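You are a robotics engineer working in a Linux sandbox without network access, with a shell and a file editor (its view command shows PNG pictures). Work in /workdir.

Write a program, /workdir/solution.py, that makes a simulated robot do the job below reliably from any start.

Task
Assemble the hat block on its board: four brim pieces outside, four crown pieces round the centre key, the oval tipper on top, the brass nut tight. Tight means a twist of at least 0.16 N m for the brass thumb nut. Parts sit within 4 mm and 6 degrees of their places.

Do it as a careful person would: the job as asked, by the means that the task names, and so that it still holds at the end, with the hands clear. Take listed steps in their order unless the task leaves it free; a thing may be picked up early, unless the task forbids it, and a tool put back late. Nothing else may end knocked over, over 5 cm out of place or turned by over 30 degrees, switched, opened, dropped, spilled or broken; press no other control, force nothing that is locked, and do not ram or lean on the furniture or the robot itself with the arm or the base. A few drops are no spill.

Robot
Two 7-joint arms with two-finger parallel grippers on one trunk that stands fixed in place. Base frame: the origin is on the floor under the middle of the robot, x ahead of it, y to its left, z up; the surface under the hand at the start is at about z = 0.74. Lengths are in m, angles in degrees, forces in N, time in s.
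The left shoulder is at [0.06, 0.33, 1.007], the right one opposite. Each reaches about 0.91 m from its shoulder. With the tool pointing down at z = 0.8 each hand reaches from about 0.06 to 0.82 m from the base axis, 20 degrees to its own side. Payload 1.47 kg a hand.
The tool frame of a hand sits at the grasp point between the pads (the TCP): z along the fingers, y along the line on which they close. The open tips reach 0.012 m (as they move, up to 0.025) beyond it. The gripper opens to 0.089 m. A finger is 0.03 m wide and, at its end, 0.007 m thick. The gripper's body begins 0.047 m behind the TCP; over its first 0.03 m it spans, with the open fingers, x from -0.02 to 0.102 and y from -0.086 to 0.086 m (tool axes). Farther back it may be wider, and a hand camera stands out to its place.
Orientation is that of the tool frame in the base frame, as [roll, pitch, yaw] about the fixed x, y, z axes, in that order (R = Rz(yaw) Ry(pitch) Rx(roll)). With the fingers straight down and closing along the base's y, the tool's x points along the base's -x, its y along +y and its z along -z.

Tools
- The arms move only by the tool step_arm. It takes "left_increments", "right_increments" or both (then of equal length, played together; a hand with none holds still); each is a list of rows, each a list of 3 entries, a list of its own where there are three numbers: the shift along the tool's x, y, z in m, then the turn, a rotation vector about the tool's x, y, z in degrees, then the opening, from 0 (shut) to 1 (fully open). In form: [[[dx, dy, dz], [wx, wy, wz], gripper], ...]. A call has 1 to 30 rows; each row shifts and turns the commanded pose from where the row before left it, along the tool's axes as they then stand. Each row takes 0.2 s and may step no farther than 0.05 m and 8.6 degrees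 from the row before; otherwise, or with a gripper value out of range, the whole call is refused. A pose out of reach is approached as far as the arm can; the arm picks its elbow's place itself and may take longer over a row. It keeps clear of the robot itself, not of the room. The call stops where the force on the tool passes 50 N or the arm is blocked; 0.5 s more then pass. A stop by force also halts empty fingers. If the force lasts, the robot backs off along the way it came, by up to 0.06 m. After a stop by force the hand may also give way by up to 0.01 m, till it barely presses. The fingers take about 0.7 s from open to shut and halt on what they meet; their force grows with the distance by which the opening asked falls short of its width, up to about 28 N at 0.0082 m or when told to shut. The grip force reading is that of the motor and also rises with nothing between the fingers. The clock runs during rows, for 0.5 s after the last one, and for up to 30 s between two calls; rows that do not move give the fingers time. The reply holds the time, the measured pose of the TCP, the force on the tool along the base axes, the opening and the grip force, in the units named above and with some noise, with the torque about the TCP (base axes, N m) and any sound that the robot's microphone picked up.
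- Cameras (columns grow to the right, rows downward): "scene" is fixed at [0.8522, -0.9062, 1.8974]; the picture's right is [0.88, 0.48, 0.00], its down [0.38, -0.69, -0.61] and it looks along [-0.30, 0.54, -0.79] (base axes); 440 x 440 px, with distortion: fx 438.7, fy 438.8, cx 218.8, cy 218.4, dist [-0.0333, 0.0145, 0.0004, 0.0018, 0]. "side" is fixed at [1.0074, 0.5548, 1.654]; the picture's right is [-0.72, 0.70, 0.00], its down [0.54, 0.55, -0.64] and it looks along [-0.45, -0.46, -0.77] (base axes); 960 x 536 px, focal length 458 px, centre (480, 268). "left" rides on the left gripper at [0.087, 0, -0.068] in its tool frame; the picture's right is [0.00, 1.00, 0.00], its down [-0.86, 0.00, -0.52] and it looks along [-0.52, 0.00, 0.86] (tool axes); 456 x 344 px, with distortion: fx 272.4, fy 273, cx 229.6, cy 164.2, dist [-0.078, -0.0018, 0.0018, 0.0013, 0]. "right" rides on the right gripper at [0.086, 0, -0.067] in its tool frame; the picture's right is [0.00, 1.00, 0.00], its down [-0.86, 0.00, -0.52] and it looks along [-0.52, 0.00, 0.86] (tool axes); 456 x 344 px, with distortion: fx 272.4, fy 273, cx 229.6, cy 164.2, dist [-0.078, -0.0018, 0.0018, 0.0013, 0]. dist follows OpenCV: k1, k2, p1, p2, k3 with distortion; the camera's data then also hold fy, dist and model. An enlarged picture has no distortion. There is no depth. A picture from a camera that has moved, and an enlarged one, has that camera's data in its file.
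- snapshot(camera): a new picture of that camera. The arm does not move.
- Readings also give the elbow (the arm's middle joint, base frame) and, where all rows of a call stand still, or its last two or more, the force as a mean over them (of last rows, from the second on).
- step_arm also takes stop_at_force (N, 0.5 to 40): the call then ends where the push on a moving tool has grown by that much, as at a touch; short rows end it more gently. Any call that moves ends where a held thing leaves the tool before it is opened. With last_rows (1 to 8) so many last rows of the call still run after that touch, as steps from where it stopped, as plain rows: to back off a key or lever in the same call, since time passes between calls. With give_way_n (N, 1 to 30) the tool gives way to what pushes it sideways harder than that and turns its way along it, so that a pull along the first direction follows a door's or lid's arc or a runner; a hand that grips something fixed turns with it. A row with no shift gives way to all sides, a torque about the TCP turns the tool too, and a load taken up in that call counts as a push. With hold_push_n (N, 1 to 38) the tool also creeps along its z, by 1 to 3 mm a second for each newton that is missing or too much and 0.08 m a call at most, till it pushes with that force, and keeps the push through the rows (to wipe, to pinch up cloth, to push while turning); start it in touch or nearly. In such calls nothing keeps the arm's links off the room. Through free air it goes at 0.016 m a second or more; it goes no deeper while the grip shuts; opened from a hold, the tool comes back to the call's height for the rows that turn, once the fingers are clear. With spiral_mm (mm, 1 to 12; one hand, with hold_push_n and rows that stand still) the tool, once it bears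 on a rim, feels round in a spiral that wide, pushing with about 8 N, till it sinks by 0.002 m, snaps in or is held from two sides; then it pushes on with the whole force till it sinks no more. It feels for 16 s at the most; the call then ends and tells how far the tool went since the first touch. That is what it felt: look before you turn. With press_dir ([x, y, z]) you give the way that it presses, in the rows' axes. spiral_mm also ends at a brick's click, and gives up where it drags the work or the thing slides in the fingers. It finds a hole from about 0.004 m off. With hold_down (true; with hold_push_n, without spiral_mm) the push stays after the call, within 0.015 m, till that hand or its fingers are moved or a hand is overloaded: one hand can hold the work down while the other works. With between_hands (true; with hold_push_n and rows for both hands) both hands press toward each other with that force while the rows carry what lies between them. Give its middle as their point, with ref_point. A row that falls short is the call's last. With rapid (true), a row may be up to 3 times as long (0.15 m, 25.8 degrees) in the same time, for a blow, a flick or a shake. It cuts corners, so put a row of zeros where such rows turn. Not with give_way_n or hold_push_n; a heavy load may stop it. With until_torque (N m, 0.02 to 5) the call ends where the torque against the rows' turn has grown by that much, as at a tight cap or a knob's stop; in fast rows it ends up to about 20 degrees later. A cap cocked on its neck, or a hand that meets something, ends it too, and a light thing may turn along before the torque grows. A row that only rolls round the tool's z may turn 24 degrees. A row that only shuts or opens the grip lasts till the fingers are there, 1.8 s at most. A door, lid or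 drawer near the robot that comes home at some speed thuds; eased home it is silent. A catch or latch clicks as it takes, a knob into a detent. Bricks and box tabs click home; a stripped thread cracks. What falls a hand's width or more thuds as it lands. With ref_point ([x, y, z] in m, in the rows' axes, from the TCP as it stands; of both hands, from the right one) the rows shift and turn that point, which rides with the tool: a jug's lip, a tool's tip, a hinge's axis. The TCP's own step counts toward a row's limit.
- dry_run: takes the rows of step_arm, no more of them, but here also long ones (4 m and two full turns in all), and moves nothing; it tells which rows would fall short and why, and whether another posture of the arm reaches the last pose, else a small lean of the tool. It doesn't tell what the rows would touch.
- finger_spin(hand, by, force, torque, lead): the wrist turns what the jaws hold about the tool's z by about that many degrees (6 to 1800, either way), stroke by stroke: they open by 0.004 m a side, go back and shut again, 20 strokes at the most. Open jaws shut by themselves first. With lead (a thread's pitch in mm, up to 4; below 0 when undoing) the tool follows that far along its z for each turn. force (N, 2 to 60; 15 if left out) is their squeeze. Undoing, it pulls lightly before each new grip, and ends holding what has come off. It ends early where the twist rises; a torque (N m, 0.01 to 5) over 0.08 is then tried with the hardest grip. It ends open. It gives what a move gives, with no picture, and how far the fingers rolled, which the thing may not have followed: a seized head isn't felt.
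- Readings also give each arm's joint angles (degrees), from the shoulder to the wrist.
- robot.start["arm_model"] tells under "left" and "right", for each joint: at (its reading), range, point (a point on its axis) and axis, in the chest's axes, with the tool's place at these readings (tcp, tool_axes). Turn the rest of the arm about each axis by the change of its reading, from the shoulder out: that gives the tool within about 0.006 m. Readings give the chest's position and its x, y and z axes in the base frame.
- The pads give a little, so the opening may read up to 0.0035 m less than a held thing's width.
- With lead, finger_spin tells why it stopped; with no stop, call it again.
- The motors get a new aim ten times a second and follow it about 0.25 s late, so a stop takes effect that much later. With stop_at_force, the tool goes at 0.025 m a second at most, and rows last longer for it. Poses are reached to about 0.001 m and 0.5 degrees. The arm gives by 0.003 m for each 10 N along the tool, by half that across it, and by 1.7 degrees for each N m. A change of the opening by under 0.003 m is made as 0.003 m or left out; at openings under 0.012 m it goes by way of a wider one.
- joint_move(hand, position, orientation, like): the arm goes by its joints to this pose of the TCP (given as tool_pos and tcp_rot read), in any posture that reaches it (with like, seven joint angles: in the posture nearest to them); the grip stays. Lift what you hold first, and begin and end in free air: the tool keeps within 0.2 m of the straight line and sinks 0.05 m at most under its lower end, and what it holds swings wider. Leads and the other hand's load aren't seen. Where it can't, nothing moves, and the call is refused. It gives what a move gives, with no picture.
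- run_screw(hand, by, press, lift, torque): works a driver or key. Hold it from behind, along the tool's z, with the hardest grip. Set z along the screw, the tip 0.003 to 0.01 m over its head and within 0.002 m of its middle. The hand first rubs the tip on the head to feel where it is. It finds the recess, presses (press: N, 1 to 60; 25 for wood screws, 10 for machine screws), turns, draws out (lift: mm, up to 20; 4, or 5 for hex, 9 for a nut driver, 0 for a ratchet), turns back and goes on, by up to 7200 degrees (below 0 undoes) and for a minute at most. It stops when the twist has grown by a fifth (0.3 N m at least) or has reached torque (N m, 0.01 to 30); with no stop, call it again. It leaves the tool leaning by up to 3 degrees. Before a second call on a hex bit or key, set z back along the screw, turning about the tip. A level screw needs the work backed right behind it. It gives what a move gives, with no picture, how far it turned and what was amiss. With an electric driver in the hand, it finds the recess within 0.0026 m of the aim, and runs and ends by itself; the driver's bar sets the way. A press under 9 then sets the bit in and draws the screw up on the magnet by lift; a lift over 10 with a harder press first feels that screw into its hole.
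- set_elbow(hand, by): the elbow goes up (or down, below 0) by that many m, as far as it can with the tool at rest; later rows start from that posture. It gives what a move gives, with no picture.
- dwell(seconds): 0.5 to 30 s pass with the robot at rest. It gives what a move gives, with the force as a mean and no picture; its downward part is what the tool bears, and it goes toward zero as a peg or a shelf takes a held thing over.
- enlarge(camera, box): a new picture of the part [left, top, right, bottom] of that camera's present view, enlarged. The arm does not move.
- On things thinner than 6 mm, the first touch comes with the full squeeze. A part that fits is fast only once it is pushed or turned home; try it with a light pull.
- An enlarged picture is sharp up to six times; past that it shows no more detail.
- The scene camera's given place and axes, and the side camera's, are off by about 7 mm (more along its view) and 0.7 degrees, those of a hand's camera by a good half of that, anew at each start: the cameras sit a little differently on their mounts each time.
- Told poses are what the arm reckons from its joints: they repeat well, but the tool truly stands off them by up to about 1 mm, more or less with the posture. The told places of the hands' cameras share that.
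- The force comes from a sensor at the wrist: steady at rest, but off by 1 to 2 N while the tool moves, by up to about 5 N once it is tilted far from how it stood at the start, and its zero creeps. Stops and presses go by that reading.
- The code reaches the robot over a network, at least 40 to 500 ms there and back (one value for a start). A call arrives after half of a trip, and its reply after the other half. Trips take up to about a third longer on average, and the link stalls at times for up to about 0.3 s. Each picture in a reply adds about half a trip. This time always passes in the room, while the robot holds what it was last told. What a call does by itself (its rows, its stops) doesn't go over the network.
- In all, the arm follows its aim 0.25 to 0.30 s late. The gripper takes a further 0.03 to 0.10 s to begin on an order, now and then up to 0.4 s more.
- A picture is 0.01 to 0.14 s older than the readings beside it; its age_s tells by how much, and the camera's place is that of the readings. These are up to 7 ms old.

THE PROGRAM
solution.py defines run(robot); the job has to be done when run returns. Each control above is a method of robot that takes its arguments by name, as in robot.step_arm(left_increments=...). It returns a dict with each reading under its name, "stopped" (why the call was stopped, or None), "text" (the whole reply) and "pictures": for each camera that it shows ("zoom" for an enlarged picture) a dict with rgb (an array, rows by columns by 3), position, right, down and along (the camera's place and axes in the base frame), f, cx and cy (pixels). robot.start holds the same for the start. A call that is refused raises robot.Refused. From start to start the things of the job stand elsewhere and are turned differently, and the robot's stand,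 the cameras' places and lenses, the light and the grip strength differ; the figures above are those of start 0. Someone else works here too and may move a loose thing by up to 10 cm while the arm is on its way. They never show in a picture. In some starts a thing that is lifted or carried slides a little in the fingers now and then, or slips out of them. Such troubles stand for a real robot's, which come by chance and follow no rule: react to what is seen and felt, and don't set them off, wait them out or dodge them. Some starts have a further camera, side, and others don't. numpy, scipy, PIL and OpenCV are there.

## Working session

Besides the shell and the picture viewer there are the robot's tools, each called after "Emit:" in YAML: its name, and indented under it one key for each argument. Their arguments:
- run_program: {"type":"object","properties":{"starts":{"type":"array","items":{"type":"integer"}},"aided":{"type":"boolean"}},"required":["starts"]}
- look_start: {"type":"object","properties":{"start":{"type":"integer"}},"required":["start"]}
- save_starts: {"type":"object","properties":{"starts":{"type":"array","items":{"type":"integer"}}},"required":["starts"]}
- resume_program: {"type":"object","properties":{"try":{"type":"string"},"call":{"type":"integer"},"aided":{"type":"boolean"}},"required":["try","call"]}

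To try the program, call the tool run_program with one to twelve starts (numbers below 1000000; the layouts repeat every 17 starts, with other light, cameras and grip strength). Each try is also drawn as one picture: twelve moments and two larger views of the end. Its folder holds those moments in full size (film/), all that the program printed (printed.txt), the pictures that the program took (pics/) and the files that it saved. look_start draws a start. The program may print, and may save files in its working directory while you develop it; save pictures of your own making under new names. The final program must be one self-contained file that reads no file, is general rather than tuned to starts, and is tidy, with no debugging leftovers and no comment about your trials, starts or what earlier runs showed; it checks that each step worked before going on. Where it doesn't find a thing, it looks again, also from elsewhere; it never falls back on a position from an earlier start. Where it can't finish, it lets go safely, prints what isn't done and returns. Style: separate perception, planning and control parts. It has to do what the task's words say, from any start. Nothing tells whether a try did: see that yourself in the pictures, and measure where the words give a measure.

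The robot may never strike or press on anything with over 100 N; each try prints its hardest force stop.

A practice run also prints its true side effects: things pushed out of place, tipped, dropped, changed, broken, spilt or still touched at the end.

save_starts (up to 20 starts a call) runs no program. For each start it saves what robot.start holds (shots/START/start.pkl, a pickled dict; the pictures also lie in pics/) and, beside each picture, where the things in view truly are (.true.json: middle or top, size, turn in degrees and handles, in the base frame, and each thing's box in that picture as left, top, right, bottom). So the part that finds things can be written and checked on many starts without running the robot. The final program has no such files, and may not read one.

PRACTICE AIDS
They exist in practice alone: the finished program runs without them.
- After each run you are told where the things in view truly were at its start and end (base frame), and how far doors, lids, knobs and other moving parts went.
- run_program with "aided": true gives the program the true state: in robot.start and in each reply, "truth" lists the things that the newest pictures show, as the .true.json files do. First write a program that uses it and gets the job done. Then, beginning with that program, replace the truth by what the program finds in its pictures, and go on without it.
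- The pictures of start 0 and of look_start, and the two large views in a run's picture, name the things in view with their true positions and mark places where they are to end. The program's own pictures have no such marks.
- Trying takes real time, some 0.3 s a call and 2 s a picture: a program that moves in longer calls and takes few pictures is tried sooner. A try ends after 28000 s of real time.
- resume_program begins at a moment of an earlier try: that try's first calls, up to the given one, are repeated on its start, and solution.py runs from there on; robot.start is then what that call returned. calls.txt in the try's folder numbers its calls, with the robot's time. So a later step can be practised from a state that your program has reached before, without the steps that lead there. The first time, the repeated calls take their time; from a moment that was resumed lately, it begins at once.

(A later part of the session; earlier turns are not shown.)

```bash
cd /workdir && cat src/4_control.py src/3_planning.py
```

```text
# ======================================================================================
# Control
# ======================================================================================

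TIGHTENING_TORQUE = 0.25


class Arm:
    """One arm with its gripper and its camera."""

    def __init__(self, rig, hand):
        self.rig, self.robot, self.hand = rig, rig.robot, hand
        self.camera = Camera()
        self.opening = min(1.0, self.gap / FULL_GAP)
        self.load = None
        self.aim = self.pose

    @property
    def pose(self):
        turn = Rotation.from_euler("xyz", self.rig.readings[self.hand + "_tcp_rot"], degrees=True)
        return make_pose(self.rig.readings[self.hand + "_tool_pos"], turn.as_rotvec())

    @property
    def gap(self):
        return self.rig.readings[self.hand + "_finger_gap"]

    @property
    def force(self):
        return np.array(self.rig.readings[self.hand + "_wrist_force"])

    def held(self):
        """The load as a thing in the base frame, in a list; an empty list without one."""
        return [Thing(self.load.shape, self.pose @ self.load.pose)] if self.load else []

    def call(self, tool, **arguments):
        """Calls one of the robot's tools that move. Returns why it stopped, or None."""
        try:
            reply = getattr(self.robot, tool)(**arguments)
        except self.robot.Refused as refusal:
            raise Trouble(f"the robot refused a move ({refusal})") from None
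        self.rig.readings.update(reply)
        self.aim = self.pose
        stopped = reply["stopped"]
        if self.load and self.gap > 0.012 and "left the tool" in (stopped or ""):
            self.step([self.aim] * 3)
        if self.load and self.gap < 0.012:
            self.load = None
            raise Trouble("the part left the fingers")
        return stopped

    def step(self, poses, **options):
        """Steps through poses. The arm's aim is kept track of, as it is steadier than the pose reached."""
        steps = [inverse(first) @ second for first, second in zip([self.aim, *poses], poses)]
        rows = [[step[:3, 3].tolist(), (turn_between(np.eye(4), step) / DEG).tolist(), self.opening] for step in steps]
        trust = min(1.0, 0.4 + pose_gap(self.aim, poses[-1])[0] / 0.05)
        stopped = self.call("step_arm", **{self.hand + "_increments": rows}, **options)
        distance, angle = pose_gap(self.pose, poses[-1])
        if not stopped and distance < 3 * MM and angle < 0.8 * DEG:
            self.aim = trued(shifted(poses[-1], trust * (self.pose - poses[-1])[:3, 3]))
        return stopped

    def _rows_needed(self, target, stride, turn):
        path = swing(self.hand, self.aim, target, np.linspace(0, 1, 9))
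        distance, angle = np.sum([pose_gap(first, second) for first, second in zip(path, path[1:])], axis=0)
        return max(1, int(np.ceil(max(distance / stride, angle / turn))))

    def glide(self, target):
        """Moves through free air, starting and ending gently."""
        stride, turn = (0.02, 5 * DEG) if self.load else (0.03, 5.3 * DEG)
        legs = (self._rows_needed(target, stride, turn) + 27) // 28
        for end in swing(self.hand, self.aim, target, np.arange(1, legs + 1) / legs):
            shares = np.linspace(0, 1, min(self._rows_needed(end, stride, turn) + 1, 30) + 1)[1:]
            stopped = self.step(swing(self.hand, self.aim, end, shares ** 2 * (3 - 2 * shares)))
            if stopped:
                raise Trouble(f"a move was stopped ({stopped})")
        if pose_gap(self.pose, target)[0] > 0.012:
            raise Trouble("the hand fell short of its aim")

    def feel(self, target, stride=4 * MM, force=5.0):
        """Moves slowly until it gets there or touches something. Returns whether it touched."""
        legs = (self._rows_needed(target, stride, 2 * DEG) + 28) // 29
        for end in swing(self.hand, self.aim, target, np.arange(1, legs + 1) / legs):
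            count = min(self._rows_needed(end, stride, 2 * DEG), 30)
            stopped = self.step(swing(self.hand, self.aim, end, np.arange(1, count + 1) / count), stop_at_force=force)
            if stopped and "force" not in stopped:
                raise Trouble(f"a move was stopped ({stopped})")
            if stopped:
                return True
        return False

    def creep(self, target):
        """Moves slowly through a space that ought to be free."""
        if self.feel(target):
            raise Trouble("the hand touched something on its way")

    def wiggle(self):
        """Bears down lightly and feels round in a small spiral. Returns whether the load sank."""
        height = self.pose[2, 3]
        self.step([self.aim], hold_push_n=7, spiral_mm=3, press_dir=(-UP @ self.aim[:3, :3]).tolist())
        self.aim = self.pose
        return self.pose[2, 3] < height - 2.5 * MM

    def spin(self, degrees):
        """Turns the nut between the jaws along its thread. Returns whether it has become tight."""
        self.load = None
        stopped = self.call("finger_spin", hand=self.hand, by=degrees, force=15, torque=TIGHTENING_TORQUE,
                            lead=float(np.copysign(THREAD_LEAD, degrees)))
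        self.opening = min(1.0, self.gap / FULL_GAP)
        return "torque" in (stopped or "")

    def square_up(self, target):
        """Turns the tool as exactly as it goes; a small error is shaken off by turning away and back."""
        for _ in range(4):
            miss = turn_between(self.pose, target)
            if np.linalg.norm(miss) < 0.22 * DEG:
                return
            away = turned(target, -unit(miss) * 0.8 * DEG, target[:3, 3])
            self.step([away, away, target], stop_at_force=5)

    def toward(self, goal):
        """The tool's aim, shifted without turning so that the middle of the load's underside is at a goal's."""
        lever = self.pose[:3, :3] @ self.load.pose[:3, 3]
        return shifted(self.aim, goal[:3, 3] - lever - self.aim[:3, 3])

    def jump(self, target):
        """Goes by the joints from one high pose to another, which also puts the elbow back up."""
        turn = Rotation.from_matrix(target[:3, :3]).as_euler("xyz", degrees=True)
        stopped = self.call("joint_move", hand=self.hand, position=target[:3, 3].tolist(), orientation=turn.tolist(),
                            like=posture(self.hand, target).tolist())
        if stopped:
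            raise Trouble(f"a move was stopped ({stopped})")

    def ascend(self):
        """Rises to where the hand and its load pass over everything."""
        path = rise(self.hand, self.pose, self.load)
        straight = [pose for pose in path if np.linalg.norm((pose - self.pose)[:2, 3]) < MM]
        for pose in straight[-1:] + path[len(straight):][-1:]:
            self.glide(pose)

    def travel(self, target):
        """Goes over everything to a high pose, or to the high pose above a low one."""
        self.rig.make_room(self)
        self.ascend()
        above = ([target] + rise(self.hand, target, self.load))[-1]
        if self.load:
            self.glide(above)
            return
        try:
            self.glide(pulled_in(self.hand, shifted(self.pose, max(0, 1.0 - self.pose[2, 3]) * UP)))
            self.jump(pulled_in(self.hand, shifted(above, max(0, 1.0 - above[2, 3]) * UP), 0.02))
        except Trouble:
            self.glide(above)

    def descend(self, target):
        """Comes down from above to a pose near other things."""
        path = rise(self.hand, target, self.load)
        straight = [pose for pose in path if np.linalg.norm((pose - target)[:2, 3]) < MM]
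        for pose in path[-1:]:
            self.glide(pose)
        for pose in straight[-1:] if len(straight) < len(path) else []:
            self.creep(pose)
        self.creep(target)

    def set_gap(self, gap):
        self.opening = float(np.clip(gap / FULL_GAP, 0, 1))
        self.step([self.aim])

    def let_go(self, spare):
        self.load = None
        self.set_gap(self.gap + 2 * spare + 1.5 * MM)

    def look(self, detail=None, past_load=False):
        """A view from the hand's camera and, for points of detail, an enlarged one of them."""
        screens = [apply(self.pose, cloud) for cloud in gripper_solid(self.gap).in_view]
        screens += [apply(held.pose, cloud) for held in self.held() if past_load for cloud in held.shape.corners]
        views = [View(self.camera, self.robot.snapshot(camera=self.hand)["pictures"][self.hand], screens)]
        box = None if detail is None else views[0].box_round(detail)
        if box:
            views.append(View(self.camera, self.robot.enlarge(camera=self.hand, box=box)["pictures"]["zoom"], screens))
        return views


class Rig:
    """The robot: its latest readings and its two arms, of which one works at a time."""

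    def __init__(self, robot):
        self.robot, self.readings = robot, dict(robot.start)
        self.arms = {hand: Arm(self, hand) for hand in HANDS}

    def make_room(self, arm):
        for other in self.arms.values():
            if other is not arm:
                self.park(other)

    def park(self, arm):
        if pose_gap(arm.pose, parking(arm.hand))[0] > 0.03:
            arm.ascend()
            try:
                arm.jump(parking(arm.hand))
            except Trouble:
                arm.glide(parking(arm.hand))

    def tour(self, hand, viewpoints):
        """Pictures from as many of the viewpoints as the hand can get to."""
        arm, views = self.arms[hand], []
        for pose in viewpoints:
            try:
                arm.travel(pose)
            except Trouble as trouble:
                print(f"A viewpoint was left out: {trouble}.")
            views += arm.look(past_load=True)
        return views


# ======================================================================================
# Planning
# ======================================================================================

SHOULDERS = {"left": np.array([0.06, 0.33, 1.007]), "right": np.array([0.06, -0.33, 1.007])}
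SIDES = {"left": 1, "right": -1}
UPPER_ARM, FOREARM, WRIST_OFFSET, TOOL_LENGTH = 0.2977, 0.3512, 0.076, 0.247
ARM_FOLDED = 0.15
TWIST_LIMIT = 150 * DEG
TRAVEL_Z = TABLE_Z + 0.18


def heading_of(hand, point):
    x, y = point[:2] - SHOULDERS[hand][:2]
    return np.arctan2(y, x)


def wrist_span(hand, pose):
    """The vector from the shoulder to the wrist, and how far the last joint is twisted."""
    axis = pose[:3, 2]
    flange = pose[:3, 3] - TOOL_LENGTH * axis - SHOULDERS[hand]
    out = flange - 0.15 * UP
    out = unit(out - (out @ axis) * axis)
    twist = np.arctan2(np.cross(pose[:3, 0], out) @ axis, out @ pose[:3, 0])
    return flange - WRIST_OFFSET * out, twist


def reach_to_spare(hand, pose):
    """How far a tool pose lies within the arm's reach; negative where it is out of it."""
    span, twist = wrist_span(hand, pose)
    if abs(twist) > TWIST_LIMIT:
        return -1.0
    return min(UPPER_ARM + FOREARM - np.linalg.norm(span), np.linalg.norm(span[:2]) - ARM_FOLDED + 0.04)


def pulled_in(hand, pose, spare=0.012):
    """The pose, moved level towards or away from the shoulder as far as it takes to be in reach."""
    for _ in range(4):
        span = wrist_span(hand, pose)[0]
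        longest = np.sqrt(max((UPPER_ARM + FOREARM - spare) ** 2 - span[2] ** 2, 0.04))
        length = np.linalg.norm(span[:2])
        pose = shifted(pose, unit(span * (1, 1, 0)) * (np.clip(length, ARM_FOLDED - 0.035, longest) - length))
    return pose


def posture(hand, pose):
    """Rough joint angles, in degrees, that reach a tool pose with the elbow up."""
    span, twist = wrist_span(hand, pose)
    length = np.clip(np.linalg.norm(span), 0.14, UPPER_ARM + FOREARM - 0.001)
    elbow = np.arccos((UPPER_ARM ** 2 + FOREARM ** 2 - length ** 2) / (2 * UPPER_ARM * FOREARM))
    lift = np.arccos((UPPER_ARM ** 2 + length ** 2 - FOREARM ** 2) / (2 * UPPER_ARM * length))
    shoulder = np.arctan2(np.hypot(*span[:2]), span[2]) - lift - 10.2 * DEG
    bend = 202.9 * DEG - elbow
    lean = np.arctan2(pose[:2, 2] @ unit(span[:2]), -pose[2, 2])
    heading = np.arctan2(span[1], span[0])
    side = SIDES[hand]
    return np.array([-side * heading, shoulder, 0, bend, 0, np.pi - shoulder - bend - lean, side * twist]) / DEG


def swing(hand, start, end, shares):
    """Poses on the way from start to end, round the shoulder and never through the last joint's stop."""
    def polar(pose):
        yaw, tilt = split_turn(pose)
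        heading = heading_of(hand, pose[:3, 3])
        radius = np.linalg.norm(pose[:2, 3] - SHOULDERS[hand][:2])
        return np.r_[radius, heading, pose[2, 3], wrap(yaw - heading), tilt]

    first, last = polar(start), polar(end)
    poses = []
    for radius, heading, z, twist, *tilt in first + np.outer(shares, last - first):
        x, y = SHOULDERS[hand][:2] + radius * np.array([np.cos(heading), np.sin(heading)])
        poses.append(tool_pose((x, y, z), heading + twist) @ make_pose(turn=tilt))
    return poses


def rise(hand, pose, load=None):
    """Poses from this one up to where the gripper, and a load given in its frame, pass over everything."""
    points = gripper_solid(0).vertices if load is None else np.r_[gripper_solid(0).vertices, load.corners]
    height = TRAVEL_Z - apply(pose, points)[:, 2].min()
    steps = np.linspace(0, height, int(height / 0.03) + 2)[1:] if height > 2 * MM else []
    return [pulled_in(hand, shifted(pose, step * UP), 0.005 + 0.05 * step) for step in steps]


def parking(hand):
    return tool_pose((0.27, 0.58 * SIDES[hand], 1.1), 50 * DEG * SIDES[hand])


def viewpoint(hand, target, distance, twist, pitch=CAMERA_LEAN):
    """A tool pose from which the hand's camera looks at a point; at full pitch it looks straight down."""
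    pose = tool_pose((0, 0, 0), heading_of(hand, np.asarray(target)) + twist, pitch)
    sight = apply(pose, CAMERA_SIGHT)
    return pulled_in(hand, shifted(pose, target - distance * sight - apply(pose, CAMERA_IN_TOOL)), 0.03)


def survey_views(hand, round_number=0):
    """Viewpoints that cover a hand's half of the table; each round has other ones."""
    side = SIDES[hand]
    stations = ((0.34, 0.47, 0.48, 65, 31), (0.62, 0.50, 0.48, -30, 31), (0.70, 0.25, 0.46, 25, 31),
                (0.48, 0.33, 0.38, 0, 31), (0.40, 0.10, 0.46, -70, 31), (0.44, 0.22, 0.42, -135, 5),
                (0.50, 0.28, 0.42, 125, 5))
    jitter = np.random.default_rng(round_number).uniform(-1, 1, (len(stations), 3)) * (round_number > 0)
    return [viewpoint(hand, (x + 0.08 * dx, side * (y + 0.1 * dy), TABLE_Z), distance,
                      side * np.clip(twist + 30 * turn, -135, 135) * DEG, pitch * DEG)
            for (x, y, distance, twist, pitch), (dx, dy, turn) in zip(stations, jitter)]


def views_around(hand, point, level):
    """Viewpoints round a point of the table; with a level tool for a hand that holds something."""
    return [viewpoint(hand, (point[0], point[1], TABLE_Z), 0.42 if level else 0.46, twist * DEG, 0 if level else pitch * DEG)
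            for twist, pitch in ((-50, 20), (0, 31), (50, 20))]


def overview(hand, scene):
    """A viewpoint over the board that shows all of it."""
    target = scene.board.pose[:3, 3] + 0.025 * UP
    views = [viewpoint(hand, target, 0.36, twist * DEG, pitch * DEG) for pitch in (31, 22, 12) for twist in (0, 90, -90)]
    misses = [np.linalg.norm(np.cross(apply(inverse(view), target) - CAMERA_IN_TOOL, CAMERA_SIGHT)) for view in views]
    return views[np.argmin(np.maximum(misses, 0.02))]


def nearest_hand(point):
    return min(HANDS, key=lambda hand: np.linalg.norm(point[:2] - SHOULDERS[hand][:2]))


class Grip:
    """A way to hold a part: the tool's pose in the part's frame and the part's width there."""

    def __init__(self, pose, width, cost):
        self.pose, self.width, self.cost = pose, width, cost


def grip_sites(shape):
    """Where an upright part can be pinched: middle, closing direction, width, heights of tips and wall, cost."""
    if shape in (LONG_BRIM, SHORT_BRIM):
        a, b = (BRIM_INNER + BRIM_WIDTH / 2 - 0.5) * MM
        for off in (0, 8, -8, 16, -16, 22, -22):
            t = (off + (90 if shape is LONG_BRIM else 0)) * DEG
            middle = np.array([a * np.cos(t), b * np.sin(t)]) - shape.seat[:2]
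            yield middle, np.arctan2(a * np.sin(t), b * np.cos(t)), 51 * MM, 9.7 * MM, 20 * MM, abs(off) / 16
    elif shape is SHORT_CROWN:
        yield (-4 * MM, 0), np.pi / 2, 54 * MM, 60 * MM, 95 * MM, 0
    elif shape is LONG_CROWN:
        for x in (0, 13.8, -13.8):
            yield (x * MM, 2.9 * MM), np.pi / 2, 52.8 * MM, 45.5 * MM, 100 * MM, abs(x) / 40
    elif shape is KEY:
        yield (0, 0), np.pi / 2, 21.6 * MM, 102.8 * MM, 117 * MM, 0
        yield (0, 0), 0, 29.6 * MM, 102.8 * MM, 117 * MM, 0.2
    elif shape is TIPPER:
        yield (0, 0), np.pi / 2, 52 * MM, 3 * MM, 13 * MM, 0
    else:
        for closing in np.arange(0, np.pi, np.pi / 8):
            yield (0, 0), closing, 38.2 * MM, 4 * MM, 17.5 * MM, 0


def pinch(middle, closing, width, tips, wall, pitch, roll=0.0):
    """The tool pose whose pads reach down to the given height and bear on the wall about its middle."""
    pose = tool_pose((0, 0, 0), closing - np.pi / 2, pitch, roll)
    x, z = np.meshgrid(np.linspace(-PAD_HALF_WIDTH, PAD_HALF_WIDTH, 31), tip_reach(width) - np.arange(38) * MM)
    pad = apply(pose, np.c_[x.ravel(), np.zeros(x.size), z.ravel()])
    lift = tips + abs(np.sin(roll)) * (width / 2 + 8 * MM) - pad[:, 2].min()
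    bearing = pad[pad[:, 2] <= pad[:, 2].min() + wall - tips].mean(axis=0)
    return shifted(pose, (middle[0] - bearing[0], middle[1] - bearing[1], lift))


@lru_cache(maxsize=None)
def grips_for(shape, fetching):
    """Grips on an upright part, best first. For fetching it, the tool may also lean sideways."""
    grips, skin = [], gripper_solid(0.05).skin
    body = skin[skin[:, 2] < -0.045][::3]
    for middle, closing, width, tips, wall, cost in grip_sites(shape):
        pitches = (0,) if shape is NUT and not fetching else (0, 8, -8, 15, -15, 22, 30, 38)
        rolls = (0, 7, -7, 13, -13) if fetching else (0,)
        for flip, pitch, roll in itertools.product((0, np.pi), pitches, rolls):
            low = min(tips, 4 * MM) if roll and tips < 0.02 else tips
            pose = pinch(middle, closing + flip, width, low, wall, pitch * DEG, roll * DEG)
            if shape.distance(apply(pose, body)).min() > 2 * MM:
                grips.append(Grip(pose, width, cost + abs(pitch) / 20 + (pitch / 30) ** 2 + abs(roll) / 3))
    return sorted(grips, key=lambda grip: grip.cost)


def passable(hand, tool, gap, obstacles, load, margin, straight):
    """Whether the gripper can stand at a pose, and leave it upwards, at first straight, with its load."""
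    if min(reach_to_spare(hand, shifted(tool, height * UP)) for height in (0, straight)) < 6 * MM:
        return False
    near = [thing for thing in obstacles if np.linalg.norm((thing.middle - tool[:3, 3])[:2]) < thing.shape.radius + 0.25]
    for pose in [tool, shifted(tool, 12 * MM * UP), *rise(hand, tool, load)]:
        points = apply(pose, gripper_solid(gap).skin)
        if points[:, 2].min() < TABLE_Z + 1.5 * MM or any(thing.distance(points) < margin for thing in near):
            return False
        aside = np.linalg.norm((pose - tool)[:2, 3]) > MM
        if aside and any(thing.distance(apply(pose, load.skin)) < 4 * MM for thing in near):
            return False
    return True


def opening_for(hand, thing, grip, obstacles, cramped):
    """The opening with which the fingers can come down on a part, or None if there is no way."""
    tool, load = thing.pose @ grip.pose, Thing(thing.shape, inverse(grip.pose))
    others = [other for other in obstacles if other is not thing]
    for spare, margin in ((11, 3), (6, 3), (4, 2), (2.5, 0.7))[:4 if cramped else 2]:
        gap = grip.width + 2 * spare * MM
        if passable(hand, tool, gap, others, load, margin * MM, approach_height(thing.shape)):
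            return gap
    return None


def approach_height(shape):
    """How far above its grip the tool stands when the fingertips are just clear of the part."""
    return 0.055 if shape in (SHORT_CROWN, LONG_CROWN) else 0.04


def hover_height(shape):
    """How far above its seat a part is clear of all that it has to fit into."""
    return {KEY: SPINDLE_TOP - FLOOR + 6, TIPPER: 40, NUT: 22}.get(shape, 29) * MM


def way_in(shape, seat):
    """Poses that lead a part from its hovering place into its seat.

    Pieces that go between two others come down further out and close in on them from the side. Crown
    pieces end against the lip, which leaves the most room for the key; the long ones lean outwards on
    their outer foot so that the gripper's body passes the spindle.
    """
    hover = hover_height(shape) / MM
    way = {LONG_CROWN: ((2.2, hover), (2.2, 10), (0, 9), (0, 3), (0.5, 2), (0.5, 0)),
           SHORT_BRIM: ((2.5, hover), (2.5, 11), (0, 10), (0, 0)),
           NUT: ((0, hover), (0, 15), (0, THREAD_START)),
           SHORT_CROWN: ((-0.4, hover), (-0.4, 12), (-0.4, 3), (0.9, 2), (0.9, 0)),
           KEY: ((0, hover), (0, hover - 14), (0, 106), (0, 92), (0, 50), (0, 8), (0, 0))
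           }.get(shape, ((0, hover), (0, 11), (0, 0)))
    lean = turned(np.eye(4), (-3 * DEG * (shape is LONG_CROWN), 0, 0), (0, shape.high[1], 0))
    outward = unit(shape.seat * (1, 1, 0))
    return [seat @ make_pose((out * outward + height * UP) * MM) @ lean for out, height in way]


RELEASE_SPARE = 2.5 * MM


def can_seat(hand, shape, grip, seat, scene, margin=0.7 * MM):
    """Whether a part that is held with this grip can be put on that seat; the nut also has to be spun there."""
    load = Thing(shape, inverse(grip.pose))
    tool = way_in(shape, seat)[-1] @ grip.pose
    if shape is NUT and (abs(wrist_span(hand, tool)[1]) > 60 * DEG or np.linalg.norm(load.middle[:2]) > 3 * MM
                         or np.pi - lean_of(grip.pose) > 4 * DEG):
        return False
    return passable(hand, tool, grip.width + 2 * RELEASE_SPARE, scene.things, load, margin, hover_height(shape))


def strain(hand, pose):
    """A cost for working near the end of the arm's reach or of its last joint's range."""
    twist = abs(wrist_span(hand, pose)[1])
    return max(0, 1 - reach_to_spare(hand, pose) / 0.03) + 0.3 * (twist / TWIST_LIMIT) ** 4


class Move:
    """A plan to take a part with a hand and bring it to a goal: its seat, or a place on the table."""

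    def __init__(self, hand, thing, grip, opening, goal, seating):
        self.hand, self.thing, self.grip, self.opening = hand, thing, grip, opening
        self.goal, self.seating = goal, seating


def takes(thing, fetching, failures):
    """Each hand and grip that reach a part, with a cost that grows with their past failures."""
    for hand, grip in itertools.product(HANDS, grips_for(thing.shape, fetching)):
        if failures[hand, grip] < 3 and reach_to_spare(hand, thing.pose @ grip.pose) > 0:
            cost = grip.cost + strain(hand, thing.pose @ grip.pose) + 0.3 * (hand != nearest_hand(thing.middle))
            yield cost + max(0, failures[hand, grip] - 1), hand, grip


def plan_seating(scene, things, failures, cramped=False):
    """The best way to bring one of these parts straight to a seat, or None."""
    options = [(cost + strain(hand, seat @ grip.pose), hand, thing, grip, seat)
               for thing in things for seat in scene.free_seats(thing.shape)
               for cost, hand, grip in takes(thing, False, failures) if reach_to_spare(hand, seat @ grip.pose) > 0]
    for _, hand, thing, grip, seat in sorted(options, key=lambda option: option[0]):
        if can_seat(hand, thing.shape, grip, seat, scene.without(thing)):
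            opening = opening_for(hand, thing, grip, scene.things, cramped)
            if opening:
                return Move(hand, thing, grip, opening, seat, True)
    return None


def free_places(scene, shape, near):
    """Points with room for a part, inside the area where things have stood, the nearest first."""
    area = ConvexHull(np.concatenate(scene.haunts)).equations
    spots = np.mgrid[0.25:0.8:0.03, -0.6:0.6:0.03].reshape(2, -1).T
    size = np.linalg.norm(shape.vertices[:, :2], axis=1).max()
    spots = spots[(spots @ area[:, :2].T + area[:, 2]).max(axis=1) < -0.6 * size]
    for thing in scene.things:
        outline = ConvexHull(thing.corners[:, :2]).equations
        spots = spots[(spots @ outline[:, :2].T + outline[:, 2]).max(axis=1) > size + 0.015]
    return spots[np.argsort(np.linalg.norm(spots - near[:2], axis=1))]


def places_to_put(scene, hand, shape, grip):
    """Poses on the table, well within the hand's reach, at which it can put down a part with this grip."""
    load = Thing(shape, inverse(grip.pose))
    for spot in free_places(scene, shape, (scene.board.middle + SHOULDERS[hand]) / 2)[:120:3]:
        for twist in (0, 45, -45, 90, -90, 130, -130):
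            yaw = heading_of(hand, spot) + twist * DEG - split_turn(grip.pose)[0]
            place = flat_pose(*spot, TABLE_Z, yaw)
            if passable(hand, place @ grip.pose, grip.width + 0.014, scene.things, load, 3 * MM, 0.03):
                yield place


def handy_place(scene, hand, shape, grip, wanted=()):
    """A place for a part in the hand such that it, or else a wanted one, can then go to its seat; or None."""
    for place in itertools.islice(places_to_put(scene, hand, shape, grip), 60):
        after = copy.copy(scene)
        after.loose = [*scene.loose, Thing(shape, place)]
        if plan_seating(after, wanted or after.loose[-1:], Counter()):
            return place
    return None


def plan_shift(scene, thing, failures, cramped, wanted=()):
    """A way to move a part to a handy place on the table, or None."""
    options = ((hand, grip, opening_for(hand, thing, grip, scene.things, cramped))
               for _, hand, grip in sorted(takes(thing, True, failures), key=lambda option: option[0]))
    for hand, grip, opening in itertools.islice((option for option in options if option[2]), 3):
        place = handy_place(scene.without(thing), hand, thing.shape, grip, wanted)
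        if place is not None:
            return Move(hand, thing, grip, opening, place, False)
    return None


def possible_moves(scene, shape, failures):
    """Moves towards mounting a part of this shape, the most direct first; None stands for each that fails.

    A loose part that lies on the board is dealt with first. Last comes clearing another part out of the way.
    """
    strays = [thing for thing in scene.loose if thing.corners[:, 2].min() > TABLE_Z + 0.01]
    things = strays or [thing for thing in scene.loose if thing.shape is shape]
    for cramped in (False, True)[bool(strays):]:
        yield plan_seating(scene, [thing for thing in things if thing.shape is shape], failures, cramped)
        for thing in things:
            yield plan_shift(scene, thing, failures, cramped)
    for other in scene.loose:
        if other not in things and plan_seating(scene.without(other), things, failures):
            yield plan_shift(scene, other, failures, True, wanted=things)


def snug_pose(scene, shape, seat):
    """The seat, moved a little to where the part has most room between the lips and its neighbours."""
    if shape is TIPPER:
        key = next(thing.pose for thing in scene.mounted if thing.shape is KEY)
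        return flat_pose(*key[:2, 3], seat[2, 3], yaw_of(seat) + wrap(2 * (yaw_of(key) - yaw_of(seat))) / 2)
    if shape in (KEY, NUT):
        return seat
    outline = shape.skin[shape.skin[:, 2] < 12 * MM] * (1, 1, 0) + 10 * MM * UP
    rim = shape.edges[(shape.edges[:, :2, 2] < 1e-6).all(axis=1), 0]
    peers = [thing for thing in scene.mounted if thing.shape.colour == shape.colour]

    def outside(points, a, b):
        x, y = points[:, 0] / MM, points[:, 1] / MM
        return (np.hypot(x / a, y / b) - 1) / np.hypot(x / a ** 2, y / b ** 2) * np.hypot(x / a, y / b)

    def crowding(move):
        pose = seat @ flat_pose(move[0] * MM, move[1] * MM, 0, move[2] * DEG)
        points = apply(inverse(scene.board.pose) @ pose, rim)
        if shape.colour == "red":
            gaps = [-outside(points, 153.55, 137.55), outside(points, 101.55, 85.55)]
        else:
            gaps = [0.4 - outside(points, 98, 82)]
        gaps += [thing.shape.distance(apply(inverse(thing.pose) @ pose, outline)) / MM for thing in peers]
        return sum(np.exp(-2 * np.clip(np.sort(gap)[:12], -3, 3)).mean() for gap in gaps) + 0.02 * move @ move

    move = np.clip(minimize(crowding, np.zeros(3), method="Powell", options={"xtol": 0.03, "ftol": 1e-3}).x, -1.2, 1.2)
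    return seat @ flat_pose(move[0] * MM, move[1] * MM, 0, move[2] * DEG)
```

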